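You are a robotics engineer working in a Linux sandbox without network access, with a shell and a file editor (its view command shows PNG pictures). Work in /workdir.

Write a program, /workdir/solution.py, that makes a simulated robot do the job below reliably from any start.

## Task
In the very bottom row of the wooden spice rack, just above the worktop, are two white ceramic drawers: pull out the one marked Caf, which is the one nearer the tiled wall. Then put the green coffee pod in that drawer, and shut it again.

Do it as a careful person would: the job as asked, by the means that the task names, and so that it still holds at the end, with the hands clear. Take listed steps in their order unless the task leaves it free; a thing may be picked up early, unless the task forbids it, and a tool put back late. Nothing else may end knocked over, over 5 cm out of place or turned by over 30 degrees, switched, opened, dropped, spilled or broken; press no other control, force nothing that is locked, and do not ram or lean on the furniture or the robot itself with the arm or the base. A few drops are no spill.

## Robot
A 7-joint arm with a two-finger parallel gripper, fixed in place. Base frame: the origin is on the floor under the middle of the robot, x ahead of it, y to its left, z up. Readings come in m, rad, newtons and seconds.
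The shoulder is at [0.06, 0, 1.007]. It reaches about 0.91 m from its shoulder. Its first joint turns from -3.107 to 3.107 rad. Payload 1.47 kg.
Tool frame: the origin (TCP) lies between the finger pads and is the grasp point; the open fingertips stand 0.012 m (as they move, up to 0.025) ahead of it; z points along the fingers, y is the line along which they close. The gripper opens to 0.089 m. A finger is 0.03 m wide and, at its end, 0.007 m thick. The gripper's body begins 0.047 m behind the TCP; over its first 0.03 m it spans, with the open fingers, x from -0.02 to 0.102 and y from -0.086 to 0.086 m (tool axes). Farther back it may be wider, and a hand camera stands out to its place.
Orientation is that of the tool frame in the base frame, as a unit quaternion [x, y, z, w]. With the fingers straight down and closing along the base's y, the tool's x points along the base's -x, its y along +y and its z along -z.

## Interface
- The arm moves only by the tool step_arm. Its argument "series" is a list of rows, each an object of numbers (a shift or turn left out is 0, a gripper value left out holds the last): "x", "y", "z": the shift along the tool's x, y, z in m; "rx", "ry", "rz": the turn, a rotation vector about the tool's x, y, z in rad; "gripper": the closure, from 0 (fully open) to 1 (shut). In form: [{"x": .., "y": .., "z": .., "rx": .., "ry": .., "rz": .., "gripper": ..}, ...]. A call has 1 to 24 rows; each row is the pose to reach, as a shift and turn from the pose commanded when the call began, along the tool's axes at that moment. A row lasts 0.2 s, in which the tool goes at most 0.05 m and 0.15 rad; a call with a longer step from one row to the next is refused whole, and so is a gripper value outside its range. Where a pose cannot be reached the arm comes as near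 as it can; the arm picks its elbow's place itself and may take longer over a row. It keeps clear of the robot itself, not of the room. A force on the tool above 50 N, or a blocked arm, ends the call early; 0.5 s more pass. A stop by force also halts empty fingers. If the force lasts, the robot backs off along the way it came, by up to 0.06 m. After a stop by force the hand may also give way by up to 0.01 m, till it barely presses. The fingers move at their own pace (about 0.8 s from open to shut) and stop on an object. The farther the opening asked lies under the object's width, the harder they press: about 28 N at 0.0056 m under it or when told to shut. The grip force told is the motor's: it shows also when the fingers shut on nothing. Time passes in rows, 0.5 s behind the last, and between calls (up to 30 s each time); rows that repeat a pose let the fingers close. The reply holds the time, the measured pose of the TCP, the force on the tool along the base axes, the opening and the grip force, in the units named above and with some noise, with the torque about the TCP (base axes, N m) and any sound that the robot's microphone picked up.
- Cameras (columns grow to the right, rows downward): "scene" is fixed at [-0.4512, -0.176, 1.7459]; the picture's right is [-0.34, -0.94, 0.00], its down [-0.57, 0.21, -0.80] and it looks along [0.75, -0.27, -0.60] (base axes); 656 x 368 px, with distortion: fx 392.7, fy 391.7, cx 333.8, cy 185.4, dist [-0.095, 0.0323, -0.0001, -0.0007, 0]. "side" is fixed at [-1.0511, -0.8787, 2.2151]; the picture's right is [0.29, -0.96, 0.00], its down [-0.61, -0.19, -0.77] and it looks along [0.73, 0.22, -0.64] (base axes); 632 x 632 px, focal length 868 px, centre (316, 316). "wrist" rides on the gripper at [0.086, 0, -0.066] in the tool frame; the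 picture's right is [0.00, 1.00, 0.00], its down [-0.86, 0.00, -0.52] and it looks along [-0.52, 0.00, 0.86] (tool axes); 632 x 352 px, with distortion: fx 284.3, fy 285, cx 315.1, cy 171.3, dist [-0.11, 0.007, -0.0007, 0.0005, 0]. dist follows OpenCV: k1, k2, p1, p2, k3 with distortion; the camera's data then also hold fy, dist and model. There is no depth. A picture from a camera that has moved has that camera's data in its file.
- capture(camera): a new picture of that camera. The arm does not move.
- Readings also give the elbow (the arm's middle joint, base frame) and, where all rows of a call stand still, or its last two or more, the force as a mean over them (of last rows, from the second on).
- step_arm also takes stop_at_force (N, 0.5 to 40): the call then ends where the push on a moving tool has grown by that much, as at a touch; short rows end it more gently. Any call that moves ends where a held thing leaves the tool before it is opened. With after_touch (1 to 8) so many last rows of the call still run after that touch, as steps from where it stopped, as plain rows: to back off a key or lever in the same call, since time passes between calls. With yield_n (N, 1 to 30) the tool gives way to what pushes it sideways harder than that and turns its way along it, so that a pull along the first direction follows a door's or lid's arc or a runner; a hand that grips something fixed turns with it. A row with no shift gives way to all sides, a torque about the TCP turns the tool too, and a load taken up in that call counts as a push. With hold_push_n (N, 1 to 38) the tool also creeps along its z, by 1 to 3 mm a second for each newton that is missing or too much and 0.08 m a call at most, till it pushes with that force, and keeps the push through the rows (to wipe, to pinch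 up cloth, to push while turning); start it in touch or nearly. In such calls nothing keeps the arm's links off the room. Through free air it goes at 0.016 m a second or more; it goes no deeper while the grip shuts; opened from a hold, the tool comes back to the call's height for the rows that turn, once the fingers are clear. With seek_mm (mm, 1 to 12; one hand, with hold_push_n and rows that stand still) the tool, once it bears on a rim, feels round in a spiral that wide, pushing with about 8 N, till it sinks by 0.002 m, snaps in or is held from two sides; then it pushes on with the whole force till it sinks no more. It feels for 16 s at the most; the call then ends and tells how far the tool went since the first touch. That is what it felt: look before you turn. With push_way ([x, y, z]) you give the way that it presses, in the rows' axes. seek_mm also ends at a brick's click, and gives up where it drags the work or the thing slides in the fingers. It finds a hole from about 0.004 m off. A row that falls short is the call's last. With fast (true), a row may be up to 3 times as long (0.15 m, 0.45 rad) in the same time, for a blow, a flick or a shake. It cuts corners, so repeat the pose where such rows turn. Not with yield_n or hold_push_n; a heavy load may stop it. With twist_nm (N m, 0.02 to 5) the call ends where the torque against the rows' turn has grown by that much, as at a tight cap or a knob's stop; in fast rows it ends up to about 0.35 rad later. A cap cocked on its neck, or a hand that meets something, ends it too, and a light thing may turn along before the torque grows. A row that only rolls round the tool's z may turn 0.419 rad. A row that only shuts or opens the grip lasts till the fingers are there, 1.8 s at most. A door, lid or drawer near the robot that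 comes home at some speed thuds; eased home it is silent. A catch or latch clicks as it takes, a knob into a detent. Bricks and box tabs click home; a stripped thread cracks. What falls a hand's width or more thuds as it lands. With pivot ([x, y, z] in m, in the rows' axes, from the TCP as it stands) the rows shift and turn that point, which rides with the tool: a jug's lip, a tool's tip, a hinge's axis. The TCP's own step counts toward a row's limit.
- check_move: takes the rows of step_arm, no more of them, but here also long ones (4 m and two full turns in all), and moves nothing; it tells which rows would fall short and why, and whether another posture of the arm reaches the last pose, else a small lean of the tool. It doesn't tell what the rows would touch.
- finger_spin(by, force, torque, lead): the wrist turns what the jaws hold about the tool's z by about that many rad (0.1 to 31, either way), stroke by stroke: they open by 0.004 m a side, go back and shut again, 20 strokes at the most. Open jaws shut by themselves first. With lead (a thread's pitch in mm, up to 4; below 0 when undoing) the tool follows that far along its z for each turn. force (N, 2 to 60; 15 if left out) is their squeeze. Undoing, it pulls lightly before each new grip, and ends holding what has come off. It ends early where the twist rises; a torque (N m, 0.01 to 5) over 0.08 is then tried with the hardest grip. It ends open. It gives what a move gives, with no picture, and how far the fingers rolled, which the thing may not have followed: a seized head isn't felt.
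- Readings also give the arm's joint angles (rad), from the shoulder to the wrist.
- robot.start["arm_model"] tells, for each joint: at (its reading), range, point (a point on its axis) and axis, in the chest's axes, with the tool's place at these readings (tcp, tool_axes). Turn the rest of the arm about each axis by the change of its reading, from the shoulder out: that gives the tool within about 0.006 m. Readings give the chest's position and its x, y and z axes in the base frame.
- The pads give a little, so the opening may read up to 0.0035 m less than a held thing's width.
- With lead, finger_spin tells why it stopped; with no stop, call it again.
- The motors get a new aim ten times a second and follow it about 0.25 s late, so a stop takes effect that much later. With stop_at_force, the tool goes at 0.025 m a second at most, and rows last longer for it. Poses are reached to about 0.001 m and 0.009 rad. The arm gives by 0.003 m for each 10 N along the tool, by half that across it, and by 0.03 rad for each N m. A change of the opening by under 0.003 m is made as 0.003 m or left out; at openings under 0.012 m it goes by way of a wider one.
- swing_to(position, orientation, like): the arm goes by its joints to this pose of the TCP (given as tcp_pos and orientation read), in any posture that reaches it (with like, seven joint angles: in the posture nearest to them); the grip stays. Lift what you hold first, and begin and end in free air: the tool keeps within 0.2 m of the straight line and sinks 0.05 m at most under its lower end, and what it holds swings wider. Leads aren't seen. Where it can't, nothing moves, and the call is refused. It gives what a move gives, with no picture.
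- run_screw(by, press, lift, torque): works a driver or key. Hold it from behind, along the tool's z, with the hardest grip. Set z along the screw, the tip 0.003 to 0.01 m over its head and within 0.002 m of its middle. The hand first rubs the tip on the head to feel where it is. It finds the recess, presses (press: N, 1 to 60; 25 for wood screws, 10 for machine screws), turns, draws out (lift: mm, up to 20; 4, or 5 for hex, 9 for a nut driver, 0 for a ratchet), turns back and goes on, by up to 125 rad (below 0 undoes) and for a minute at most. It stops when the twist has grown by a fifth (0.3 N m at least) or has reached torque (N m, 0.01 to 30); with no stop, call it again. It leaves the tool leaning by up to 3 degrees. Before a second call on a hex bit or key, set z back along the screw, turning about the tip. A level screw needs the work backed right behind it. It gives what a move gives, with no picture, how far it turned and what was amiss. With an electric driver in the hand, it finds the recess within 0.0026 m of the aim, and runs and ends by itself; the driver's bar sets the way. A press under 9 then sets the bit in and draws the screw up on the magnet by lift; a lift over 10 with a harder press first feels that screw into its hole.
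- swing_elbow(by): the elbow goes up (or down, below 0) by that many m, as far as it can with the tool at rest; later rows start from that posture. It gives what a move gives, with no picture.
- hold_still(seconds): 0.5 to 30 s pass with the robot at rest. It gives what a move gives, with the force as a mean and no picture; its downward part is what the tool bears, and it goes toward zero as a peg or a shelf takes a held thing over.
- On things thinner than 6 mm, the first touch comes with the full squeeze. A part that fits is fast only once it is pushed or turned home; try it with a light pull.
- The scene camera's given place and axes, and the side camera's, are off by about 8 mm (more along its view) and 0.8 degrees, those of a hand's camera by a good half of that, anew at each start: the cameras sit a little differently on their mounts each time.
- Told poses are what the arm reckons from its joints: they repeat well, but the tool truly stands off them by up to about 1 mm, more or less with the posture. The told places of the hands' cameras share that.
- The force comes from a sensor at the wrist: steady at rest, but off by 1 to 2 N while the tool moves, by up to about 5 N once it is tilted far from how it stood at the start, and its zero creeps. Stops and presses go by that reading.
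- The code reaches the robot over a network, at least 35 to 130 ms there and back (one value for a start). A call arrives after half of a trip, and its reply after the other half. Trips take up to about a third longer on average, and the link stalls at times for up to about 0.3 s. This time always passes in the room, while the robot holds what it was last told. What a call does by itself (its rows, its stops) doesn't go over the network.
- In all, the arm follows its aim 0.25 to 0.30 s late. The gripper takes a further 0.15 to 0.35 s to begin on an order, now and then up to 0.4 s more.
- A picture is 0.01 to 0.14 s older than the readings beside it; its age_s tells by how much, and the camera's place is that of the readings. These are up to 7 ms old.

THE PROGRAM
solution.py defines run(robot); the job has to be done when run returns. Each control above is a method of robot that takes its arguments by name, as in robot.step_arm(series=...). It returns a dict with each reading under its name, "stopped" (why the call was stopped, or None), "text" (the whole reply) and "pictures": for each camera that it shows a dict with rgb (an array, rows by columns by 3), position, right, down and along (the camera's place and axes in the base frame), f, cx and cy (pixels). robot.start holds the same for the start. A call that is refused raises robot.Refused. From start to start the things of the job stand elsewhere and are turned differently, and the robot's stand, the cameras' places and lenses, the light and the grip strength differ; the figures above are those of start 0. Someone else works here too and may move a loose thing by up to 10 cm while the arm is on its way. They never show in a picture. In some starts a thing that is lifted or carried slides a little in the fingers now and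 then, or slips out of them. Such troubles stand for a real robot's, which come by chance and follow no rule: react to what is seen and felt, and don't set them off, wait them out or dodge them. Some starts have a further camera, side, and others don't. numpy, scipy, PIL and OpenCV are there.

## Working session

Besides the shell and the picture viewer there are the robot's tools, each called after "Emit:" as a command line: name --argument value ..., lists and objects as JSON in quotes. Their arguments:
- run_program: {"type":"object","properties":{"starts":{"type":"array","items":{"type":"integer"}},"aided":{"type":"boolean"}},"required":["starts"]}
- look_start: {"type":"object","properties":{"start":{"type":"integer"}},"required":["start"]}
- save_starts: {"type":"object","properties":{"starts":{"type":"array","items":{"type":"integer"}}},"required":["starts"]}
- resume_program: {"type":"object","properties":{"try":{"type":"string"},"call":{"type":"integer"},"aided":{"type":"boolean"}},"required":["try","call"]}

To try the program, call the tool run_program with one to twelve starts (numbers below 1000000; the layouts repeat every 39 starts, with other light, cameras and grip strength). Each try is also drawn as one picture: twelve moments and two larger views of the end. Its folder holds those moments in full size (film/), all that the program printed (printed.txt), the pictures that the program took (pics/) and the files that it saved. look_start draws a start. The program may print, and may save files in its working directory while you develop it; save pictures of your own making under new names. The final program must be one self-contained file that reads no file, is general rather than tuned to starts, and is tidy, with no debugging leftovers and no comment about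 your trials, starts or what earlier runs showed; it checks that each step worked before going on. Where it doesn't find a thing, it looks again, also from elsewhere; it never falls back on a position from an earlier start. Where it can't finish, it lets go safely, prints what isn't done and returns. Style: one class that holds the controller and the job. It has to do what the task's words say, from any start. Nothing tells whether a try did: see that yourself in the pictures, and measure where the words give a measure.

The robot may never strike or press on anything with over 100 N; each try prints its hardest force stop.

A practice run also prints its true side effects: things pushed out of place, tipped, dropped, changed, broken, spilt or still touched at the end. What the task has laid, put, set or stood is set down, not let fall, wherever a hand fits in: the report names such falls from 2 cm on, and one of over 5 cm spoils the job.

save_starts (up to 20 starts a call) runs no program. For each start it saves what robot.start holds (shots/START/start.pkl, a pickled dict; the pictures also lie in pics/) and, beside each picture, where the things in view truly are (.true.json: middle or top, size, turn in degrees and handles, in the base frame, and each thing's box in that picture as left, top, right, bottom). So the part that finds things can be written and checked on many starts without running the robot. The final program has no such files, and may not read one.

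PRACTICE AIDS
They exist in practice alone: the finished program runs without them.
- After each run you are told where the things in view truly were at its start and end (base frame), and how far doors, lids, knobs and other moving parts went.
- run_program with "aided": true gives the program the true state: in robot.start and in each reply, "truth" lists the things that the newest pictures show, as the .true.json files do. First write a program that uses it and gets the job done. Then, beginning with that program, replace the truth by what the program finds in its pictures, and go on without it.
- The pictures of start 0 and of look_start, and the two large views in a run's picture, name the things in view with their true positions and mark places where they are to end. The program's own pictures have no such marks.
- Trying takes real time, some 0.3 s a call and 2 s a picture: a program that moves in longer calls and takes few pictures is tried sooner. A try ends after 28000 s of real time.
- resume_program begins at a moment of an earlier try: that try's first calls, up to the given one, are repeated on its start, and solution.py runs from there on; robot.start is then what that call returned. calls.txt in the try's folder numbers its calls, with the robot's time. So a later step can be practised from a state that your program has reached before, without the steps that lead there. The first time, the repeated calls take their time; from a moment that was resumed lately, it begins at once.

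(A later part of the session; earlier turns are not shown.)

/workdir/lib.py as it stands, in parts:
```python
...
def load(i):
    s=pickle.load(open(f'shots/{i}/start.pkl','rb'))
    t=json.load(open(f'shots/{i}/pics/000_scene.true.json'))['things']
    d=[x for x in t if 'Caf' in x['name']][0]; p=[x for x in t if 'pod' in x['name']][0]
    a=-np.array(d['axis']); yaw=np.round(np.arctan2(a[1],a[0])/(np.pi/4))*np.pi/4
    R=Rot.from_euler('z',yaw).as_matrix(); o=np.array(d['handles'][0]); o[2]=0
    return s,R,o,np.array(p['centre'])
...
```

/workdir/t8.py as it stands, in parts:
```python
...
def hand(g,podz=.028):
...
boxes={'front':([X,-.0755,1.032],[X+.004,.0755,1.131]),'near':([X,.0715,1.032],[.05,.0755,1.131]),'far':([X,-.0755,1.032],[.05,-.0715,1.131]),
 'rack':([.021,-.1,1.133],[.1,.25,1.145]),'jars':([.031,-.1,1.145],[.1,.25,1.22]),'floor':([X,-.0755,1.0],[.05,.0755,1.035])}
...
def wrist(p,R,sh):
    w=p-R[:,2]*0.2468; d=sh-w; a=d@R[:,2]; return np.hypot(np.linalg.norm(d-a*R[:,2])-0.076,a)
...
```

```bash
cd /workdir; cat main.py
```

```text
"""Open the spice rack's Café drawer, put the green coffee pod in it and shut it.

The job is planned in the rack's frame, which the cameras find at each start: its origin
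is on the floor under the knob of the shut Café drawer, x points into the rack, y away
from the tiled wall and z up. A pose is a pair (position, rotation matrix) in that frame.
"""
import cv2
import numpy as np
from scipy.optimize import least_squares, minimize
from scipy.spatial.transform import Rotation

UP = np.array([0.0, 0.0, 1.0])

# The furniture's dimensions (m).
WORKTOP_Z = 0.92
WORKTOP_AREA = ((-0.72, -0.2), (0.12, 0.42))
KNOB_Z = 1.065
FACE_X = 0.024
CAFE_FACE = (-0.0755, 0.0755, 1.032, 1.131)     # y from, y to, z from, z to
TEA_FACE = (0.0835, 0.2345, 1.032, 1.131)
DRAWER_FLOOR_Z = 1.035
DRAWER_TRAVEL = 0.085
DRAWER_MOUTH_X = -0.018                         # middle of the open drawer's free mouth
FIXTURES = (
    ((-2.0, -0.3, 0.0), (0.14, 0.43, WORKTOP_Z)),   # worktop and its cupboards
    ((0.135, -0.3, 0.0), (0.9, 0.47, 2.4)),         # oven tower with its handles
    ((0.02, -0.095, 1.02), (0.14, 0.252, 2.4)),     # spice rack
    ((-0.01, 0.149, 1.055), (0.02, 0.169, 1.075)),  # the other bottom drawer's knob
    ((-0.01, -0.06, 1.38), (0.02, 0.22, 2.4)),      # the upper drawers' knobs
    ((-2.0, -0.6, 0.0), (0.14, -0.27, 2.4)),        # tiled wall
    ((-2.0, -0.3, 1.24), (0.14, -0.085, 2.4)),      # wall shelf
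    ((-2.0, -0.3, 0.9), (-0.16, -0.12, 1.3)),       # bottles along the wall
    ((-2.0, -0.3, 0.9), (-0.33, -0.055, 1.07)),     # crocks along the wall
)

# The pod and the hand (m).
POD_HEIGHT = 0.024
POD_RIM_RADIUS = 0.02
POD_TOP_RADIUS = 0.0155
POD_GAPS = (0.02, 0.046)        # openings at which the fingers can be holding the pod
KNOB_GAPS = (0.006, 0.022)
FULL_GAP = 0.089
PICK_GAP = 0.06
FINGER_REACH = 0.0245           # from the TCP to the tips of nearly shut fingers
FINGER_HALF_WIDTH = 0.015
WRIST_BACK = 0.2468             # from the TCP back to the sixth joint ...
WRIST_ASIDE = 0.076             # ... which lies this far off the tool's axis
ARM_LENGTH = 0.644              # usable distance from the shoulder to the sixth joint


class CoffeePodJob:
    """The arm's controller, the camera work and the job."""

    def __init__(self, robot):
        self.robot = robot
        self.state = start = robot.start
        model = start["arm_model"]
        chest, chest_axes = np.array(start["chest position"]), np.array(start["chest axes"]).T
        self.joint_zero = np.array(model["at"])
        self.joint_range = np.array(model["range"])
        self.joint_points = np.array(model["point"]) @ chest_axes.T + chest
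        self.joint_axes = np.array([self.unit(chest_axes @ a) for a in model["axis"]])
        self.tool_zero = (chest_axes @ model["tcp"] + chest, Rotation.from_matrix(
            chest_axes @ np.array(model["tool_axes"]).T).as_matrix())
        self.rack = np.zeros(3)     # the rack frame's x, y and yaw in the base frame
        self.mount = np.zeros(6)    # shift and turn of the wrist camera from its told place
        self.aim = None             # the pose last commanded, if the arm got there
        self.travel = 0.0           # how far the drawer stands open
        self.holding = False
        self.pod_inside = False

    # ---------------------------------------------------------------- geometry

    @staticmethod
    def unit(vector):
        return np.asarray(vector, float) / np.linalg.norm(vector)

    @staticmethod
    def turn(rotation_vector):
        return cv2.Rodrigues(np.asarray(rotation_vector, float))[0]

    @staticmethod
    def turn_vector(matrix):
        return Rotation.from_matrix(matrix).as_rotvec()

    @staticmethod
    def heading(degrees):
        return np.array([np.cos(np.radians(degrees)), np.sin(np.radians(degrees)), 0.0])

    def facing(self, fingers, camera_side):
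        """The tool's rotation with the fingers and the wrist camera in these directions."""
        z = self.unit(fingers)
        x = self.unit(camera_side - z * np.dot(camera_side, z))
        return np.column_stack([x, np.cross(z, x), z])

    def leaning(self, to_wall, to_rack):
        """Fingers down, but pointing by these degrees to the tiled wall and to the rack."""
        slopes = np.tan(np.radians([to_rack, -to_wall]))
        return self.facing([*slopes, -1.0], self.heading(180))

    def rack_frame(self, rack=None):
        x, y, yaw = self.rack if rack is None else rack
        return np.array([x, y, 0.0]), self.turn(UP * yaw)

    def blend(self, first, second, part):
        rotation = first[1] @ self.turn(self.turn_vector(first[1].T @ second[1]) * part)
        return first[0] + (second[0] - first[0]) * part, rotation

    def pose(self):
        origin, axes = self.rack_frame()
        return ((self.state["tcp_pos"] - origin) @ axes,
                axes.T @ Rotation.from_quat(self.state["orientation"]).as_matrix())

    def joints(self):
        return np.array(self.state["joint angles"])

    def gap(self):
        return self.state["finger_gap"]

    # -------------------------------------------------------------- kinematics

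    def forward(self, joints):
        """The tool's pose, and a point and the axis of each joint."""
        origin, axes = self.rack_frame()
        rotation, shift = axes.T, -origin @ axes
        points, directions = [], []
        for point, axis, angle in zip(self.joint_points, self.joint_axes, joints - self.joint_zero):
            points.append(rotation @ point + shift)
            directions.append(rotation @ axis)
            rotation = rotation @ self.turn(axis * angle)
            shift = points[-1] - rotation @ point
        pose = rotation @ self.tool_zero[0] + shift, rotation @ self.tool_zero[1]
        return pose, np.array(points), np.array(directions)

    def inverse(self, pose, joints, elbow_steps=0):
        """Joints for a pose by least motion, as the arm does it, or None if out of reach.

        During the first elbow_steps the elbow is also drawn up over the arm.
        """
        low, high = self.joint_range.T
        for step in range(elbow_steps + 25):
            (position, rotation), points, axes = self.forward(joints)
            error = np.r_[pose[0] - position, 0.3 * self.turn_vector(pose[1] @ rotation.T)]
            if step >= elbow_steps and np.linalg.norm(error) < 2e-4:
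                return joints
            jacobian = np.vstack([np.cross(axes, position - points).T, 0.3 * axes.T])
            inverse = jacobian.T @ np.linalg.inv(jacobian @ jacobian.T + 1e-4 * np.eye(6))
            change = inverse @ error
            if step < elbow_steps:
                change -= 0.6 * joints[2] * (np.eye(7) - inverse @ jacobian)[2]
            joints = np.clip(joints + change / max(1.0, np.abs(change).max() / 0.3),
                             low + 0.08, high - 0.08)
        return None

    def within_reach(self, pose, spare=0.0):
        shoulder = self.forward(self.joint_zero)[1][1]
        axis = pose[1][:, 2]
        way = shoulder - pose[0] + WRIST_BACK * axis
        along = way @ axis
        aside = np.linalg.norm(way - along * axis) - WRIST_ASIDE
        return np.hypot(along, aside) <= ARM_LENGTH - spare

    def posture(self, path):
        """Elbow-up joints for path's first pose from which the links stay clear along it."""
        origin, axes = self.rack_frame()
        position, rotation = path[0]
        way = origin + axes @ (position - WRIST_BACK * rotation[:, 2]) - self.joint_points[1]
        for wrist in ((0.0, 1.0, 1.5), (2.0, 0.9, -0.8), (0.0, 1.0, -1.5), (2.0, 0.9, -2.3)):
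            seed = np.array([np.arctan2(way[1], way[0]), 0.2, 0.0, 1.5, *wrist])
            first = self.inverse(path[0], seed, elbow_steps=25)
            if first is not None and first[5] > 0.25 and self.can_follow(first, path):
                return first
        return None

    def can_follow(self, joints, path):
        for first, second in zip(path, path[1:]):
            for part in (0.25, 0.5, 0.75, 1.0):
                joints = self.inverse(self.blend(first, second, part), joints)
                if joints is None or self.clearance(*self.arm_balls(joints)) < 0.0:
                    return False
        return True

    # --------------------------------------------------------------- clearance

    def hand_balls(self, pose, gap):
        """Centres and radii of balls that fill out the hand."""
        half = gap / 2
        tip = FINGER_REACH - 0.055 + np.sqrt(0.055 ** 2 - (half - 0.009) ** 2)
        side = [(x, half + 0.0035, tip - 0.004, 0.004) for x in (-0.011, 0.011)]
        side += [(x, half + 0.007, tip - back, 0.008) for x in (-0.008, 0.008)
                 for back in (0.018, 0.038)]
        side += [(0, half + 0.025, tip - 0.057, 0.009), (0, half + 0.042, tip - 0.072, 0.009),
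                 (0, 0.03, -0.068, 0.025), (0, 0.024, -0.1, 0.03), (0, 0.015, -0.13, 0.037)]
        balls = np.array(side + [(x, -y, z, r) for x, y, z, r in side] + [
            (0, 0, -0.165, 0.042), (0, 0, -0.205, 0.044), (0, 0, -0.25, 0.05),
            (0.06, 0, -0.1, 0.012), (0.09, 0, -0.075, 0.023)])
        return pose[0] + balls[:, :3] @ pose[1].T, balls[:, 3]

    def arm_balls(self, joints):
        """Centres and radii of balls that fill out the arm from the elbow to the wrist."""
        _, points, axes = self.forward(joints)
        elbow, wrist = points[3], points[5]
        bend = wrist - axes[4] * ((wrist - elbow) @ axes[4])
        centres = [elbow, *np.linspace(bend, wrist, 6)]
        return np.array(centres), np.array([0.09, 0.07, 0.07, 0.07, 0.07, 0.07, 0.065])

    def clearance(self, centres, radii, travel=None):
        """The least distance from these balls to the furniture and the drawer."""
        travel = self.travel if travel is None else travel
        low_y, high_y, low_z, high_z = CAFE_FACE
        boxes = np.array(FIXTURES + (
            ((FACE_X - travel, low_y, low_z), (0.1, high_y, high_z)),
            ((-0.009 - travel, -0.009, KNOB_Z - 0.009), (0.1, 0.009, KNOB_Z + 0.009))))
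        outside = np.maximum(boxes[:, 0] - centres[:, None], centres[:, None] - boxes[:, 1])
        return (np.linalg.norm(np.maximum(outside, 0), axis=2) - radii[:, None]).min()

    def swing_clearance(self, postures):
        least = np.inf
        for first, second in zip(postures, postures[1:]):
            count = int(np.abs(second - first).max() / 0.05) + 2
            for joints in np.linspace(first, second, count):
                hand = self.hand_balls(self.forward(joints)[0], self.gap())
                least = min(least, self.clearance(*hand), self.clearance(*self.arm_balls(joints)))
        return least

    # ------------------------------------------------------------------ motion

    def glide(self, *path, step=0.02, touch=None):
        """Go in straight lines through the poses; False if the arm was stopped on the way.

        With touch, the move ends at a contact of that many newtons.
        """
        poses = [self.aim or self.pose()]
        for goal in path:
            first = poses[-1]
            angle = np.linalg.norm(self.turn_vector(first[1].T @ goal[1]))
            count = int(max(np.linalg.norm(goal[0] - first[0]) / step, angle / (5 * step))) + 1
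            poses += [self.blend(first, goal, (i + 1) / count) for i in range(count)]
        options = {} if touch is None else {"stop_at_force": touch}
        for begin in range(0, len(poses) - 1, 24):
            (position, rotation), *chunk = poses[begin:begin + 25]
            rows = [dict(zip(("x", "y", "z", "rx", "ry", "rz"), np.r_[
                (p - position) @ rotation, self.turn_vector(rotation.T @ r)].tolist()))
                for p, r in chunk]
            self.state = self.robot.step_arm(series=rows, **options)
            self.aim = chunk[-1]
            if self.state["stopped"] or np.linalg.norm(self.pose()[0] - self.aim[0]) > 0.006:
                self.aim = None
                return False
        return True

    def shift(self, by, **options):
        position, rotation = self.aim or self.pose()
        return self.glide((position + by, rotation), **options)

    def grip(self, gap):
        closure = float(np.clip(1.0 - gap / FULL_GAP, 0.0, 1.0))
        self.state = self.robot.step_arm(series=[{"gripper": closure}])
        if self.state["stopped"]:
            self.aim = None

    def rest_pose(self):
        return np.array([-0.24, 0.2, 1.2]), self.leaning(20, 0)

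    def swing_route(self, goal):
        """Postures by which the arm gets to goal clear of the room, or None."""
        start = self.joints()
        wanted = min(0.03, self.swing_clearance([start, start]) - 0.004,
                     self.swing_clearance([goal, goal]) - 0.004)
        if self.swing_clearance([start, goal]) >= wanted:
            return [start, goal]

        def drawn_back(joints):
            position, rotation = self.forward(joints)[0]
            return self.inverse((position + (-0.05, 0.07, 0.05), rotation), joints)

        out, back, rest = drawn_back(start), drawn_back(goal), self.posture([self.rest_pose()])
        routes = [[start, *via, goal] for via in (
            [out], [back], [out, back], [rest], [out, rest], [rest, back], [out, rest, back])
            if all(joints is not None for joints in via)]
        clearances = [min(self.swing_clearance(route), wanted) for route in routes]
        if routes and max(clearances) >= min(wanted, 0.01):
            return routes[int(np.argmax(clearances))]
        return None

    def swing(self, *path):
        """Go by the joints to path's first pose, in a posture that can follow the rest."""
        goal = self.posture(path)
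        route = None if goal is None else self.swing_route(goal)
        if route is None:
            return False
        origin, axes = self.rack_frame()
        self.aim = None
        for first, second in zip(route, route[1:]):
            count = int(np.abs(second - first).max() / 1.0) + 1
            for joints in np.linspace(first, second, count + 1)[1:]:
                position, rotation = self.forward(joints)[0]
                try:
                    self.state = self.robot.swing_to(
                        position=(origin + axes @ position).tolist(),
                        orientation=Rotation.from_matrix(axes @ rotation).as_quat().tolist(),
                        like=joints.tolist())
                except self.robot.Refused:
                    return False
                if self.state["stopped"]:
                    return False
        self.aim = position, rotation
        return True

#VISION#

    # -------------------------------------------------------------- the drawer

    def knob_pose(self, travel, back=0.0):
        """The grip on the knob: level, fingers over and under it, slanted to be in reach."""
        fingers = self.heading(-30)
        knob = np.array([-travel, 0.0, KNOB_Z])
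        return knob - (0.012 + back) * fingers, self.facing(fingers, self.heading(-120))

    def slide_drawer(self, goal):
        """Take the knob and ease the drawer against its stop at that travel."""
        for _ in range(4):
            self.grip(FULL_GAP)
            if not self.swing(self.knob_pose(self.travel, 0.06), self.knob_pose(self.travel),
                              self.knob_pose(goal), self.knob_pose(goal, 0.06)):
                raise RuntimeError("the arm finds no way to the drawer's knob")
            self.measure_travel()
            if abs(self.travel - goal) < 0.003:
                return
            self.grip(0.04)
            self.glide(self.knob_pose(self.travel, 0.03))
            self.glide(self.knob_pose(self.travel), step=0.005, touch=6)
            self.grip(0.0)
            if KNOB_GAPS[0] < self.gap() < KNOB_GAPS[1]:
                beyond = goal + np.copysign(0.006, goal - self.travel)
                start = self.pose()[0]
                self.glide(self.knob_pose(beyond), step=0.005, touch=10)
                self.travel = np.clip(self.travel + start[0] - self.pose()[0][0], 0, DRAWER_TRAVEL)
            self.grip(0.04)
            self.glide(self.knob_pose(self.travel, 0.06))
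            self.grip(FULL_GAP)
            self.measure_travel()
            if abs(self.travel - goal) < 0.003:
                return
        raise RuntimeError("the drawer does not slide to its stop")

    # ----------------------------------------------------------------- the pod

    def grasp_path(self, pod, yaw, tilt):
        """The poses over and at the pod, with the fingers closing level."""
        sin, cos = np.sin(np.radians(tilt)), np.cos(np.radians(tilt))
        rotation = self.facing(sin * self.heading(yaw) - cos * UP, self.heading(yaw))
        height = 0.004 + FINGER_REACH * cos + FINGER_HALF_WIDTH * abs(sin)
        position = np.r_[pod, WORKTOP_Z + 0.017] - rotation[:, 2] * (height - 0.017) / cos
        return (position - 0.08 * rotation[:, 2], rotation), (position, rotation)

    def plan_grasp(self, pod, travel, most_tilt, clutter=None):
        """The most upright grasp that is clear of the furniture and of loose things."""
        choices = []
        for tilt in range(-20, most_tilt + 1, 10):
            for yaw in range(0, 360, 15):
                path = self.grasp_path(pod, yaw, tilt)
                if not self.within_reach(path[0], 0.006):
                    continue
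                balls = [self.hand_balls(self.blend(*path, part), PICK_GAP) for part in (0, 0.5, 1)]
                centres, radii = (np.concatenate(column) for column in zip(*balls))
                aloft = centres[:, 2] > WORKTOP_Z + 0.035
                room = self.clearance(centres[aloft], radii[aloft], travel)
                if room < 0.008:
                    continue
                cost = abs(tilt) / 10 + abs(yaw - 200) / 180 + max(0.0, 0.025 - room) * 100
                if clutter is not None:
                    under = centres[~aloft, :2]
                    near = np.linalg.norm(clutter[:, None] - under, axis=2).min(axis=1)
                    cost += min(4.0, np.sum(np.maximum(0.0, 1 - near / 0.016)) / 3)
                choices.append((cost, yaw, tilt))
        for _, yaw, tilt in sorted(choices)[:12]:
            if self.posture(self.grasp_path(pod, yaw, tilt)) is not None:
                return yaw, tilt
        return None

    def holds_pod(self):
        self.holding = self.holding and POD_GAPS[0] < self.gap() < POD_GAPS[1]
        return self.holding

    def pick(self, pod, most_tilt):
        """Take the pod, following it if it has moved. Gives the grasp's angles, or None."""
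        self.grip(PICK_GAP)
        clutter, grasp = None, None
        for _ in range(6):
            planned = self.plan_grasp(pod, self.travel, most_tilt, clutter)
            if planned is None:
                return None
            over, at = self.grasp_path(pod, *planned)
            if planned == grasp and np.linalg.norm(over[0] - self.pose()[0]) < 0.012:
                break
            grasp = planned
            if not self.swing(over, at):
                return None
            pod, clutter = self.inspect_pod()
            if pod is None:
                return None
        else:
            return None
        self.glide(over, self.blend(over, at, 0.55))
        if self.glide(at, step=0.005, touch=5) and self.pod_between_fingers(pod):
            self.grip(0.0)
            self.holding = True
        if not self.holds_pod():
            self.grip(PICK_GAP)
        self.glide(over, step=0.012)
        return grasp if self.holds_pod() else None

    def release(self):
        self.grip(self.gap() + 0.012)
        self.holding = False

    def set_aside(self, grasp):
        """Set the held pod down on the open worktop, where an upright hand can take it."""
        over, at = self.grasp_path(np.array([-0.22, 0.22]), *grasp)
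        if self.swing(over, at) and self.holds_pod():
            self.glide(self.blend(over, at, 0.6))
            self.glide(self.blend(over, at, 1.04), step=0.004, touch=3)
            self.release()
            self.glide(over)

    def drawer_path(self):
        """Poses from over the open drawer down to its floor, as upright as reach allows.

        The hand only fits in with its knuckles along the drawer's width, and the pod at the
        far end leaves room for it to lean back over the near wall.
        """
        places = ((0.05, 1.2), (0.0, 1.178), (-0.02, 1.162), (-0.027, 1.135), (-0.029, 1.11),
                  (-0.029, 1.09), (-0.029, 1.075), (-0.029, 1.06))
        paths = []
        for to_rack in (12, 16, 20):
            path, tilt = [], 0
            for y, z in places:
                x = DRAWER_MOUTH_X + np.tan(np.radians(to_rack)) * (1.14 - z)
                for tilt in range(28, 60):
                    pose = np.array([x, y, z]), self.leaning(tilt, to_rack)
                    if self.within_reach(pose):
                        break
                path.append(pose)
            paths.append((tilt + 0.4 * to_rack, to_rack, path))
        return min(paths)[2]

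    def put_in_drawer(self):
        """Lower the held pod into the open drawer, let go and draw the hand out."""
        path = self.drawer_path()
        if not self.swing(*path) or not self.holds_pod():
            return
        self.glide(*path[1:], step=0.005, touch=4)
        height = self.pose()[0][2]
        if self.holds_pod() and height < DRAWER_FLOOR_Z + 0.07:
            self.release()
        self.glide(*[pose for pose in path[:0:-1] if pose[0][2] > height + 0.008], path[0],
                   step=0.008, touch=15)

    # ----------------------------------------------------------------- the job

    def bring_pod(self):
        """Open the drawer and get the pod into it, whatever happens to the pod meanwhile."""
        for _ in range(10):
            pod = self.find_pod()
            if self.plan_grasp(pod, DRAWER_TRAVEL, 20) is None:
                if self.travel > 0.01:
                    self.slide_drawer(0.0)
                    pod = self.find_pod()
                grasp = self.pick(pod, 40)
                if grasp:
                    self.set_aside(grasp)
            elif self.travel < DRAWER_TRAVEL - 0.003:
                self.slide_drawer(DRAWER_TRAVEL)
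            elif self.pick(pod, 20):
                self.put_in_drawer()
                self.pod_inside = not self.holding and self.pod_in_drawer()
                if self.pod_inside:
                    return
        raise RuntimeError("the pod could not be brought to the drawer")

    def run(self):
        self.find_rack()
        self.survey_rack()
        self.bring_pod()
        self.slide_drawer(0.0)
        self.swing(self.rest_pose())


def run(robot):
    CoffeePodJob(robot).run()
```

```bash
cd /workdir; cat vis_truth.py dev_log.py build.py lib.py fake.py t8.py mp.py
```

```text
    def look(self, camera="wrist"):
        self.state = self.robot.hold_still(seconds=0.5)
        r = self.robot.capture(camera=camera)
        self.things = r["truth"]
        return r

    def thing(self, key):
        t = [x for x in self.things if key in x["name"] and ("now" in x or key == "pod")]
        return t[0] if t else None

    def find_rack(self):
        self.things = self.robot.start["truth"]
        d = self.thing("Caf"); a = -np.array(d["axis"])
        self.rack = np.array([*d["handles"][0][:2], np.round(np.arctan2(a[1], a[0]) / (np.pi / 4)) * np.pi / 4])

    def survey_rack(self):
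        views = ((np.array([-0.14, 0.08, 1.2]), self.leaning(35, 30)),
                 (np.array([-0.11, 0.13, 1.16]), self.facing(self.heading(-35) - 0.1 * UP, UP)),
                 self.knob_pose(0, 0.1))
        for v in views:
            if self.swing(v):
                self.look()

    def measure_travel(self):
        self.look()
        self.travel = self.thing("Caf")["now"]

    def true_pod(self):
        o, A = self.rack_frame(); t = self.thing("pod")
        if t is None: return None
        print("   true pod", (t["centre"] - o) @ A, t["tilt"])
        return ((t["centre"] - o) @ A)

    def find_pod(self):
        self.look("scene")
        return self.true_pod()[:2]

    def inspect_pod(self):
        self.look()
        p = self.true_pod()
        return (None if p is None else p[:2]), None

    def pod_between_fingers(self, pod):
        self.look()
        p = self.true_pod()
        return p is not None and np.linalg.norm(p[:2] - pod) < 0.01

    def pod_in_drawer(self):
        self.grip(PICK_GAP)
        self.look(); self.look("side")
        self.swing((np.array([-0.04, 0.09, 1.26]), self.leaning(38, 0)))
        self.look()
        p = self.true_pod()
        return p is not None and p[2] > 1.03


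# ---- dev logging
np.set_printoptions(precision=4,suppress=True,linewidth=200)
def _wrap(name):
    f=getattr(CoffeePodJob,name)
    def g(self,*a,**k):
        r=f(self,*a,**k); p,R=self.pose(); s=self.state
        F=np.array(s['contact_force'])@self.rack_frame()[1]
        extra=[l for l in s['text'].split('\n') if not any(l.startswith(x) for x in ('clock','tcp_pos','orient','contact_f','ft_tor','finger_','joint','elbow','chest','stops so'))]
        print(f"{name} t={s['clock']} p={p} z={R[:,2].round(2)} F={F.round(1)} gap={s['finger_gap']} q={np.round(s['joint angles'],1)} ->{r}",' | '.join(e[:70] for e in extra))
        return r
    setattr(CoffeePodJob,name,g)
for _n in ('glide','swing','grip'): _wrap(_n)
def _wrap2(name):
    f=getattr(CoffeePodJob,name,None)
    if f is None: return
    def g(self,*a,**k):
        r=f(self,*a,**k); print('##',name,(r[0] if name=='inspect_pod' else r),'travel %.4f'%self.travel); return r
    setattr(CoffeePodJob,name,g)
for _n in ('plan_grasp','find_pod','inspect_pod','measure_travel','pod_in_drawer','pod_between_fingers','pick'): _wrap2(_n)
import sys
vis=sys.argv[1]; src=open('main.py').read().replace('#VISION#\n',open(vis).read())
for extra in sys.argv[2:]: src+=open(extra).read()
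open('solution.py','w').write(src)
import pickle,json,glob,numpy as np,cv2
from scipy.spatial.transform import Rotation as Rot
np.set_printoptions(precision=4,suppress=True,linewidth=200)
def load(i):
    s=pickle.load(open(f'shots/{i}/start.pkl','rb'))
    t=json.load(open(f'shots/{i}/pics/000_scene.true.json'))['things']
    d=[x for x in t if 'Caf' in x['name']][0]; p=[x for x in t if 'pod' in x['name']][0]
    a=-np.array(d['axis']); yaw=np.round(np.arctan2(a[1],a[0])/(np.pi/4))*np.pi/4
    R=Rot.from_euler('z',yaw).as_matrix(); o=np.array(d['handles'][0]); o[2]=0
    return s,R,o,np.array(p['centre'])
def proj(c,P):
    P=np.asarray(P,float)-np.array(c['position'])
    z=P@np.array(c['along']); x=P@np.array(c['right'])/z; y=P@np.array(c['down'])/z
    k1,k2,p1,p2,k3=c.get('dist',[0]*5)
    r2=x*x+y*y; g=1+k1*r2+k2*r2**2+k3*r2**3
    xd=x*g+2*p1*x*y+p2*(r2+2*x*x); yd=y*g+p1*(r2+2*y*y)+2*p2*x*y
    bad=(z<0.01)|(r2>2.5)
    u=np.where(bad,-1e4,c['f']*xd+c['cx']); v=np.where(bad,-1e4,c.get('fy',c['f'])*yd+c['cy'])
    return np.stack([u,v],-1)
def ray(c,uv):
    K=np.array([[c['f'],0,c['cx']],[0,c.get('fy',c['f']),c['cy']],[0,0,1.]])
    p=cv2.undistortPointsIter(np.array(uv,float).reshape(-1,1,2),K,np.array(c.get('dist',[0.]*5),float),None,None,(3,50,1e-9)).reshape(-1,2)
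    d=p[:,:1]*np.array(c['right'])+p[:,1:]*np.array(c['down'])+np.array(c['along'])
    d/=np.linalg.norm(d,axis=1,keepdims=True)
    return d.reshape(np.shape(uv)[:-1]+(3,))
def rect(c,o,a,b,ua,vb):
    U,V=np.meshgrid(ua,vb); P=o+U[...,None]*a+V[...,None]*b
    m=proj(c,P).astype(np.float32)
    return cv2.remap(c['rgb'],m[...,0],m[...,1],cv2.INTER_CUBIC)
def grid(im,ua,vb,step):
    im=im.copy()
    for u in np.arange(np.ceil(min(ua)/step),max(ua)/step)*step:
        k=int(np.argmin(abs(ua-u))); im[:,k]=im[:,k]*0.6+np.array([0,100,100]); cv2.putText(im,f'{u:.2f}',(k+2,12),0,0.35,(0,255,255),1)
    for v in np.arange(np.ceil(min(vb)/step),max(vb)/step)*step:
        k=int(np.argmin(abs(vb-v))); im[k]=im[k]*0.6+np.array([0,100,100]); cv2.putText(im,f'{v:.2f}',(2,k-2),0,0.35,(0,255,255),1)
    return im
def gam(im,g=0.6): return (255*(im/255.)**g).astype(np.uint8)
def pic(d,n,cam='wrist'):
    c=json.load(open(f'{d}/pics/{int(n):03d}_{cam}.json')); c['rgb']=cv2.imread(f'{d}/pics/{int(n):03d}_{cam}.png')[...,::-1].copy(); return c
"""Kinematic stand-in for the robot, to check the planning offline."""
from lib import *
import importlib.util,sys,time
def module(path='solution.py'):
    sp=importlib.util.spec_from_file_location('sol',path); m=importlib.util.module_from_spec(sp); sp.loader.exec_module(m); return m
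class Fake:
    class Refused(Exception): pass
    def __init__(s,i,m,pod=None):
        s.start,s.R,s.o,s.pod=load(i)
        if pod is not None: s.pod=s.o+s.R@np.r_[pod,.932]
        s.j=m.CoffeePodJob(s); s.q=np.array(s.start['joint angles']); s.gap=.089; s.trav=0; s.held=None; s.m=m
        s.k=m.CoffeePodJob(s); s.k.rack=np.r_[s.o[:2],np.arctan2(s.R[1,0],s.R[0,0])]
        s.start['truth']=s.truth(); s.minel=9; s.log=[]
    def truth(s):
        return [dict(name='Caf',handles=[list(s.o+[0,0,1.065])],axis=list(-s.R[:,0]),now=s.trav),dict(name='pod',centre=s.pod.copy(),tilt=0)]
    def rd(s,stop=None):
        (p,R),P,_=s.j.forward(s.q); s.minel=min(s.minel,P[3][2])
        return {'tcp_pos':list(p),'orientation':list(Rot.from_matrix(R).as_quat()),'joint angles':list(s.q),'finger_gap':s.gap,'stopped':stop,'text':'','clock':0,'contact_force':[0,0,0],'truth':s.truth()}
    def hold_still(s,seconds): return s.rd()
    def capture(s,camera): return s.rd()
    def swing_to(s,position,orientation,like):
        p0=s.j.forward(s.q)[0][0]; s.q=np.array(like)
        if s.held=='pod': s.pod+=np.array(position)-p0
        return s.rd()
    def step_arm(s,series,**k):
        p0,R0=s.j.forward(s.q)[0]
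        for r in series:
            if 'gripper' in r:
                s.gap=.089*(1-r['gripper']); s.held=None
                if s.gap<.01:
                    if np.linalg.norm(p0-s.pod)<.035: s.held='pod'; s.gap=.033
                    elif abs(p0[2]-1.065)<.005: s.held='knob'; s.gap=.015
                continue
            pa=s.j.forward(s.q)[0][0]
            q=s.j.inverse((p0+R0@[r['x'],r['y'],r['z']],R0@Rot.from_rotvec([r['rx'],r['ry'],r['rz']]).as_matrix()),s.q)
            if q is None: s.log.append('short'); return s.rd('short')
            s.q=q; d=s.j.forward(q)[0][0]-pa
            if s.held=='pod': s.pod+=d
            if s.held=='knob': s.trav=float(np.clip(s.trav-d@s.R[:,0],0,.085))
        return s.rd()
if __name__=='__main__':
    import io,contextlib
    m=module()
    for i in map(int,sys.argv[1:]):
        f=Fake(i,m); b=io.StringIO(); t=time.time(); err=None
        with contextlib.redirect_stdout(b):
            try: m.run(f)
            except Exception as e: err=repr(e)
        out=b.getvalue()
        if len(sys.argv)==2: print(out)
        print(i,err,'elbow %.2f'%f.minel,f.log,'fails',out.count('->False'),[l[14:-14] for l in out.split('\n') if l.startswith('## plan')],'%.1fs'%(time.time()-t))
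from lib import *
from base import dip
import itertools
def hand(g,podz=.028):
    h=g/2; P=[]
    for s in (1,-1):
        for x in (-.015,.015):
            P+=[(x,s*(h+.007),.0245),(x,s*h,.0245)]+[(x,s*(h+.013),z) for z in np.arange(-.02,.015,.004)]+[(x,s*h,z) for z in np.arange(-.045,.02,.004)]
        for x in (-.007,.007):
            for t in np.linspace(0,1,12):
                P+=[(x,s*(h+.016+.032*t),-.02-.027*t),(x,s*(h+.048-.015*t),-.052-.023*t)]
        for z in np.arange(-.047,-.16,-.002):
            w=np.interp(-z,[.047,.08,.15],[.022,.027,.0375]); y=np.interp(-z,[.047,.1,.15],[.049,.05,.044])
            for sx in (1,-1): P+=[(sx*w,s*.022,z),(sx*w,0,z),(sx*.018,s*y,z),(sx*(w+.018)/2,s*(y+.022)/2,z)]
    for t in np.linspace(0,1,25): P+=[(.035+.05*t,s*.005,-.117+.042*t) for s in (1,-1)]
    for x,y,z in itertools.product((.072,.09,.104),(-.013,.013),(-.058,-.09)): P.append((x,y,z))
    for x,y,z in itertools.product(np.linspace(-.057,-.035,12),(-.016,.016),(-.084,-.12)): P.append((x,y,z))
    for a in np.arange(0,6.28,.3): P.append((.02*np.cos(a),.02*np.sin(a),podz))
    return np.array(P)
X=-.061
boxes={'front':([X,-.0755,1.032],[X+.004,.0755,1.131]),'near':([X,.0715,1.032],[.05,.0755,1.131]),'far':([X,-.0755,1.032],[.05,-.0715,1.131]),
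 'rack':([.021,-.1,1.133],[.1,.25,1.145]),'jars':([.031,-.1,1.145],[.1,.25,1.22]),'floor':([X,-.0755,1.0],[.05,.0755,1.035])}
def clr(p,R,H):
    W=H@R.T+p; o={}
    for k,(a,b) in boxes.items():
        d=np.maximum(np.array(a)-W,W-np.array(b)); o[k]=(np.linalg.norm(np.maximum(d,0),axis=1)+np.minimum(d.max(1),0)).min()
    return o
def wrist(p,R,sh):
    w=p-R[:,2]*0.2468; d=sh-w; a=d@R[:,2]; return np.hypot(np.linalg.norm(d-a*R[:,2])-0.076,a)
if __name__=='__main__':
    for i in range(0,30,3):
        s=load(i)[0]; c=s['pictures']['wrist']; R=Rot.from_quat(s['orientation']).as_matrix(); print(R.T@(c['position']-s['tcp_pos']),R.T@c['along'],c['f'],c['cx'],c['cy'])
    H=hand(.034)
    for al in (20,25,30,34,38):
      for be in (5,10,15,20,25):
       for ro in (-10,0,10):
        R=dip(al,be)@Rot.from_euler('z',ro,degrees=True).as_matrix()
        W=H@R.T; y=-.0715+.006-W[:,1][W[:,2]<.06].min(); got=None
        for z in np.arange(1.06,1.12,.002):
            c=[]
            for x in np.arange(-.03,.02,.001):
                o=clr(np.array([x,y,z]),R,H); c.append((min(o['front'],o['jars'],o['rack']+.004),x,o['near'],o['floor'],o['rack']))
            m,x,ne,fl,ra=max(c)
            if m>.004 and ne>0 and fl>0: got=1;break
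        p=np.array([x,y,z])
        if got and z<1.1: print(al,be,ro,p.round(3),'m %.3f near %.3f floor %.3f rack %.3f'%(m,ne,fl,ra),'fall %.3f'%(z+.016*R[2,2]-1.047),[float(round(wrist(p,R,np.array([*s,1.007])),3)) for s in [(-.212,.75),(-.464,.657),(-.322,.69)]])
import sys,cv2,glob,numpy as np
from mont import mont
d=sys.argv[1]; cols=int(sys.argv[2]); ims=[]
for n in sys.argv[3:]:
    f=glob.glob(f'{d}/pics/{int(n):03d}_*.png')[-1]
    im=cv2.imread(f); im=(255*(im/255.)**0.7).astype(np.uint8); cv2.putText(im,n,(5,25),0,0.8,(0,255,255),2); ims.append(im)
cv2.imwrite('viz/m.png',mont(ims,cols))
```

View /workdir/start0/pics/000_scene.png

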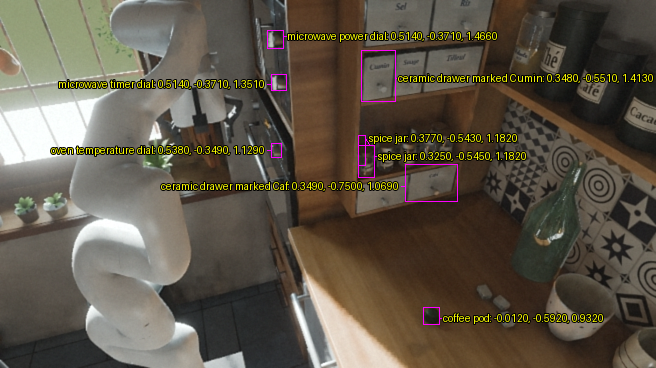

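```bash
cd /workdir; ls runs runs/006_start0 runs/006_start0/pics | head -80; cat mont.py; python3 mp.py runs/006_start0 2 6 13 18 24 37 45 50 63
```

```text
runs:
003_start1
004_start1
005_start13
006_start0
007_start0
008_start13

runs/006_start0:
calls.txt
film
film.png
pics
printed.txt
solution.py

runs/006_start0/pics:
000_scene.json
000_scene.png
000_side.json
000_side.png
000_wrist.json
000_wrist.png
006_wrist.json
006_wrist.png
013_wrist.json
013_wrist.png
018_wrist.json
018_wrist.png
020_scene.json
020_scene.png
024_wrist.json
024_wrist.png
037_wrist.json
037_wrist.png
039_scene.json
039_scene.png
045_wrist.json
045_wrist.png
050_wrist.json
050_wrist.png
063_wrist.json
063_wrist.png
065_side.json
065_side.png
069_wrist.json
069_wrist.png
import pickle,sys,numpy as np,cv2
def mont(ims,cols):
    h=max(i.shape[0] for i in ims);w=max(i.shape[1] for i in ims)
    rows=(len(ims)+cols-1)//cols
    o=np.zeros((rows*h,cols*w,3),np.uint8)
    for k,i in enumerate(ims):
        o[k//cols*h:k//cols*h+i.shape[0],k%cols*w:k%cols*w+i.shape[1]]=i
    return o
if __name__=='__main__':
    cam=sys.argv[1]; ids=[int(a) for a in sys.argv[3:]]
    ims=[]
    for i in ids:
        s=pickle.load(open(f'shots/{i}/start.pkl','rb'))
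        im=s['pictures'][cam]['rgb'][:,:,::-1].copy()
        cv2.putText(im,str(i),(5,25),0,0.8,(0,255,255),2)
        ims.append(im)
    cv2.imwrite(sys.argv[2],mont(ims,3))
```

View /workdir/viz/m.png

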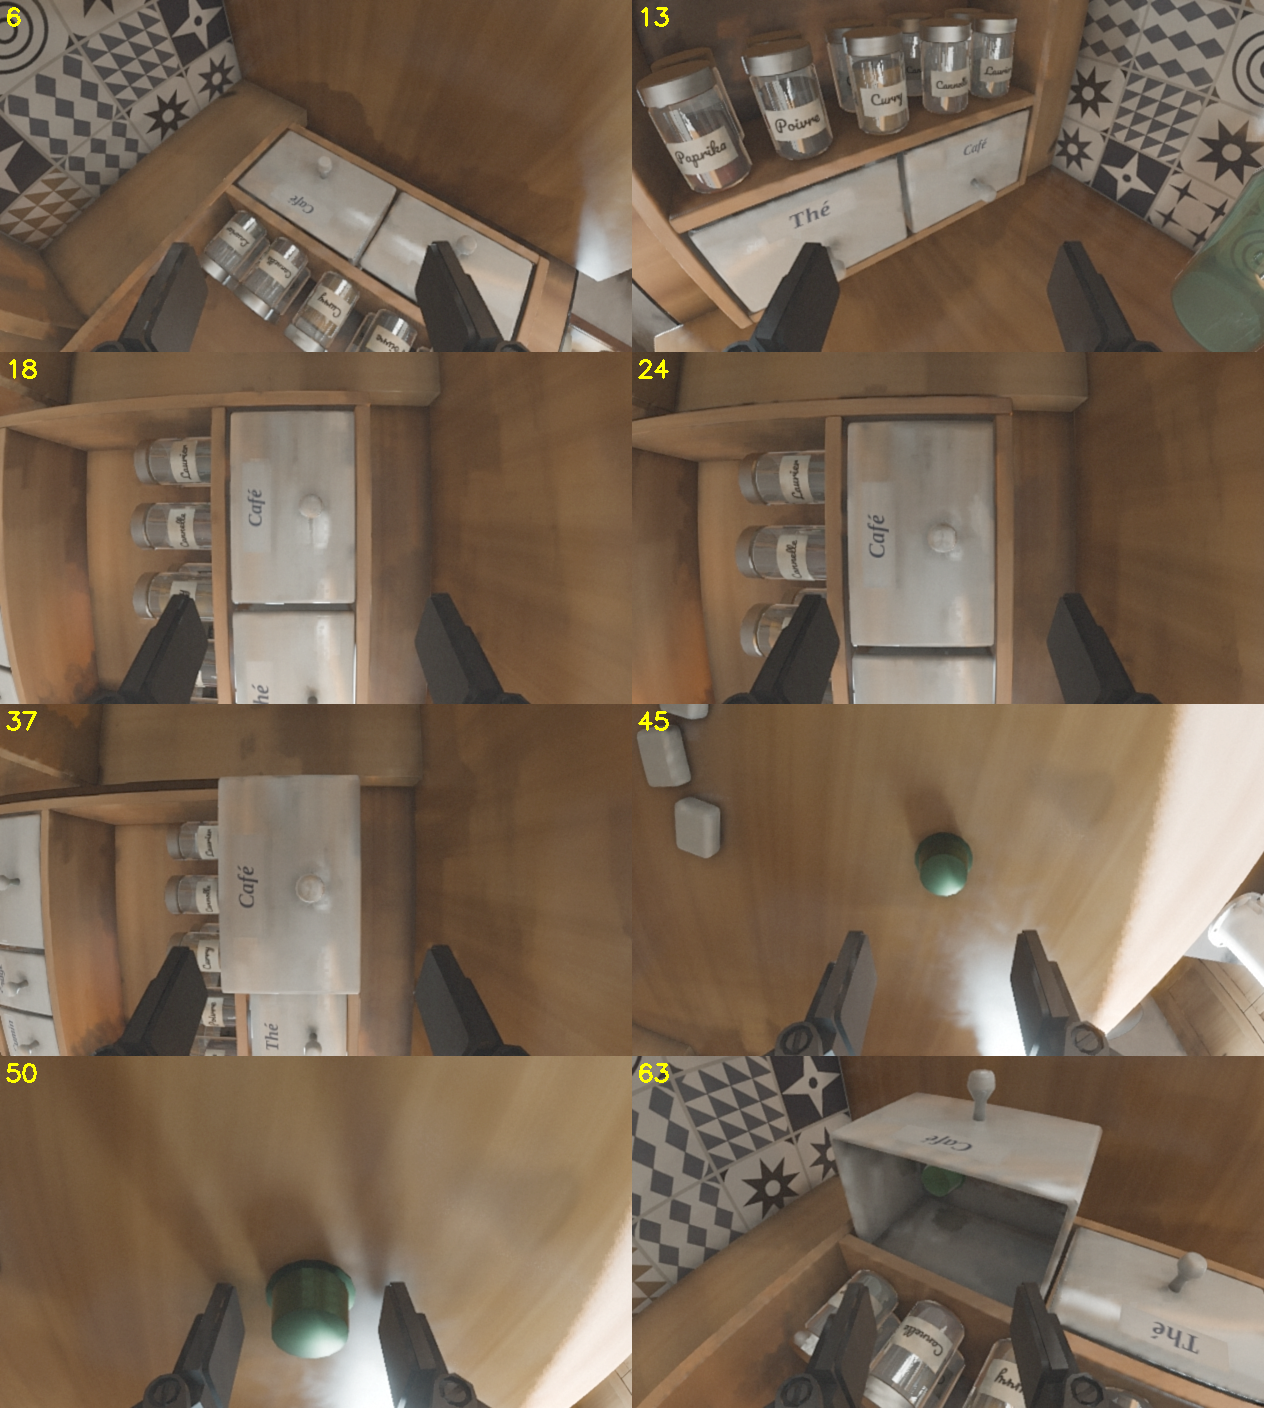

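```bash
cd /workdir; cat > t9.py <<'EOF'
from t8 import *
import t8
t8.boxes['knob']=([-.096,-.01,1.055],[-.061,.01,1.075])
def lean(al,be,ro=0):
    z=np.array([np.tan(np.radians(be)),-np.tan(np.radians(al)),-1.]); z/=np.linalg.norm(z)
    x=np.array([-1.,0,0]); x-=z*(x@z); x/=np.linalg.norm(x)
    return np.column_stack([x,np.cross(z,x),z])@Rot.from_euler('z',ro,degrees=True).as_matrix()
sh={}
for i in range(30):
    s,R,o,p=load(i); k=tuple(np.round(((np.array([.06,0,1.007])-o)@R)[:2],3)); sh.setdefault(k,[]).append(i)
if __name__=='__main__':
  for k,v in sorted(sh.items()):
    out=[]
    for p in ((-.005,-.031,1.088),(-.025,-.027,1.135),(-.035,-.02,1.162)):
        for al in range(0,60):
            if wrist(np.array(p),lean(al,20),np.array([*k,1.007]))<.644: break
        out.append(al)
    print(k,v,out)
EOF
python3 t9.py; grep -n "def dip" -A8 base.py
```

```text
(np.float64(-0.465), np.float64(0.657)) [24] [40, 42, 42]
(np.float64(-0.362), np.float64(0.6)) [1, 3, 10, 11, 13, 16, 19, 22, 23, 28, 29] [11, 14, 16]
(np.float64(-0.33), np.float64(0.658)) [25] [21, 24, 25]
(np.float64(-0.322), np.float64(0.69)) [12] [28, 31, 32]
(np.float64(-0.312), np.float64(0.7)) [14] [29, 32, 33]
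(np.float64(-0.28), np.float64(0.707)) [17] [28, 31, 33]
(np.float64(-0.279), np.float64(0.657)) [4, 6, 9, 15, 18, 26, 27] [17, 20, 22]
(np.float64(-0.272), np.float64(0.64)) [5] [12, 16, 18]
(np.float64(-0.262), np.float64(0.7)) [2, 8, 21] [25, 29, 30]
(np.float64(-0.23), np.float64(0.657)) [7, 20] [14, 18, 19]
(np.float64(-0.212), np.float64(0.75)) [0] [35, 38, 39]
10:def dip(al,be):
11-    return frame([np.tan(np.radians(be)),-np.tan(np.radians(al)),-1],[-1,0,0])
12-class B:
13-    def __init__(s,robot,R=None,o=None,start=None):
14-        s.robot=robot; s.last=st=start or robot.start
15-        m=st['arm_model']; C=np.array(st['chest axes']).T; c=np.array(st['chest position'])
16-        s.at=np.array(m['at']); s.rng=np.array(m['range']); s.pt=np.array(m['point'])@C.T+c; s.ax=np.array(m['axis'])@C.T
17-        s.ax/=np.linalg.norm(s.ax,axis=1,keepdims=True)
18-        s.t0=C@m['tcp']+c; s.R0=Rot.from_matrix(C@np.array(m['tool_axes']).T).as_matrix()
```

```bash
cd /workdir; cat > t10.py <<'EOF'
from t9 import *
from scipy.optimize import minimize
H=np.vstack([hand(.034,.0315),hand(.044,.0315)[:-21]])
def m(p,R):
    o=clr(p,R,H); o['rack']+=.002; o['floor']+=.005; return o
for al in (10,15,20,25,30,35,40):
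  for ro in (0,10,20):
    best=None
    for be in (10,15,20,25,30):
        R=lean(al,be,ro)
        for z in np.arange(1.06,1.11,.002):
            if best and z>=best[0]: break
            r=minimize(lambda v:-min(m(np.r_[v,z],R).values()),[-.005,-.025*al/30],method='Nelder-Mead',options=dict(xatol=3e-4,fatol=1e-4,initial_simplex=np.array([[-.005,-.025*al/30],[-.012,-.025*al/30],[-.005,-.025*al/30+.008]])))
            if -r.fun>.004: best=(z,be,r.x,-r.fun,R); break
    if best:
        z,be,xy,mm,R=best; o=m(np.r_[xy,z],R)
        print(al,ro,'be',be,'z %.3f'%z,xy.round(3),'fall %.3f'%(z+.0195*R[2,2]-1.047),{k:round(v*1e3) for k,v in o.items()})
EOF
time python3 t10.py
```

```text
10 0 be 10 z 1.082 [-0.017 -0.011] fall 0.016 {'front': 6, 'near': 5, 'far': 5, 'rack': 26, 'jars': 6, 'floor': 17, 'knob': 29}
10 10 be 10 z 1.082 [-0.017 -0.011] fall 0.016 {'front': 5, 'near': 4, 'far': 4, 'rack': 23, 'jars': 5, 'floor': 17, 'knob': 31}
10 20 be 20 z 1.086 [-0.001 -0.01 ] fall 0.021 {'front': 5, 'near': 4, 'far': 4, 'rack': 9, 'jars': 5, 'floor': 19, 'knob': 33}
15 0 be 10 z 1.074 [-0.015 -0.014] fall 0.008 {'front': 5, 'near': 4, 'far': 4, 'rack': 15, 'jars': 4, 'floor': 8, 'knob': 29}
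15 10 be 10 z 1.078 [-0.017 -0.015] fall 0.012 {'front': 4, 'near': 5, 'far': 6, 'rack': 21, 'jars': 4, 'floor': 12, 'knob': 31}
15 20 be 20 z 1.080 [-0.002 -0.013] fall 0.015 {'front': 5, 'near': 5, 'far': 5, 'rack': 11, 'jars': 5, 'floor': 13, 'knob': 26}
20 0 be 15 z 1.074 [-0.008 -0.018] fall 0.009 {'front': 4, 'near': 6, 'far': 7, 'rack': 13, 'jars': 4, 'floor': 7, 'knob': 30}
20 10 be 20 z 1.072 [-0.002 -0.016] fall 0.008 {'front': 4, 'near': 5, 'far': 5, 'rack': 16, 'jars': 5, 'floor': 5, 'knob': 17}
20 20 be 25 z 1.076 [ 0.007 -0.016] fall 0.012 {'front': 4, 'near': 5, 'far': 4, 'rack': 12, 'jars': 4, 'floor': 9, 'knob': 11}
25 0 be 15 z 1.078 [-0.009 -0.024] fall 0.014 {'front': 4, 'near': 10, 'far': 10, 'rack': 13, 'jars': 4, 'floor': 11, 'knob': 32}
25 10 be 15 z 1.074 [-0.01  -0.025] fall 0.010 {'front': 4, 'near': 11, 'far': 7, 'rack': 13, 'jars': 4, 'floor': 7, 'knob': 24}
25 20 be 25 z 1.078 [ 0.005 -0.021] fall 0.015 {'front': 4, 'near': 8, 'far': 7, 'rack': 13, 'jars': 4, 'floor': 11, 'knob': 13}
30 0 be 20 z 1.082 [-0.002 -0.024] fall 0.019 {'front': 4, 'near': 8, 'far': 9, 'rack': 13, 'jars': 4, 'floor': 13, 'knob': 27}
30 10 be 10 z 1.080 [-0.019 -0.027] fall 0.016 {'front': 4, 'near': 8, 'far': 6, 'rack': 12, 'jars': 4, 'floor': 12, 'knob': 29}
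30 20 be 25 z 1.080 [ 0.003 -0.027] fall 0.017 {'front': 5, 'near': 7, 'far': 6, 'rack': 14, 'jars': 5, 'floor': 13, 'knob': 13}
35 0 be 15 z 1.088 [-0.011 -0.026] fall 0.025 {'front': 4, 'near': 5, 'far': 6, 'rack': 12, 'jars': 4, 'floor': 19, 'knob': 32}
35 10 be 10 z 1.086 [-0.019 -0.029] fall 0.023 {'front': 4, 'near': 4, 'far': 4, 'rack': 13, 'jars': 4, 'floor': 17, 'knob': 29}
35 20 be 25 z 1.088 [-0.    -0.029] fall 0.026 {'front': 7, 'near': 4, 'far': 4, 'rack': 16, 'jars': 6, 'floor': 19, 'knob': 15}
40 0 be 10 z 1.096 [-0.019 -0.028] fall 0.034 {'front': 4, 'near': 4, 'far': 4, 'rack': 12, 'jars': 4, 'floor': 27, 'knob': 27}
40 10 be 10 z 1.100 [-0.021 -0.028] fall 0.038 {'front': 6, 'near': 4, 'far': 5, 'rack': 22, 'jars': 5, 'floor': 30, 'knob': 30}
40 20 be 30 z 1.100 [-0.002 -0.029] fall 0.039 {'front': 5, 'near': 4, 'far': 4, 'rack': 18, 'jars': 13, 'floor': 31, 'knob': 15}
real	1m10.866s
user	1m10.955s
sys	0m0.061s
```

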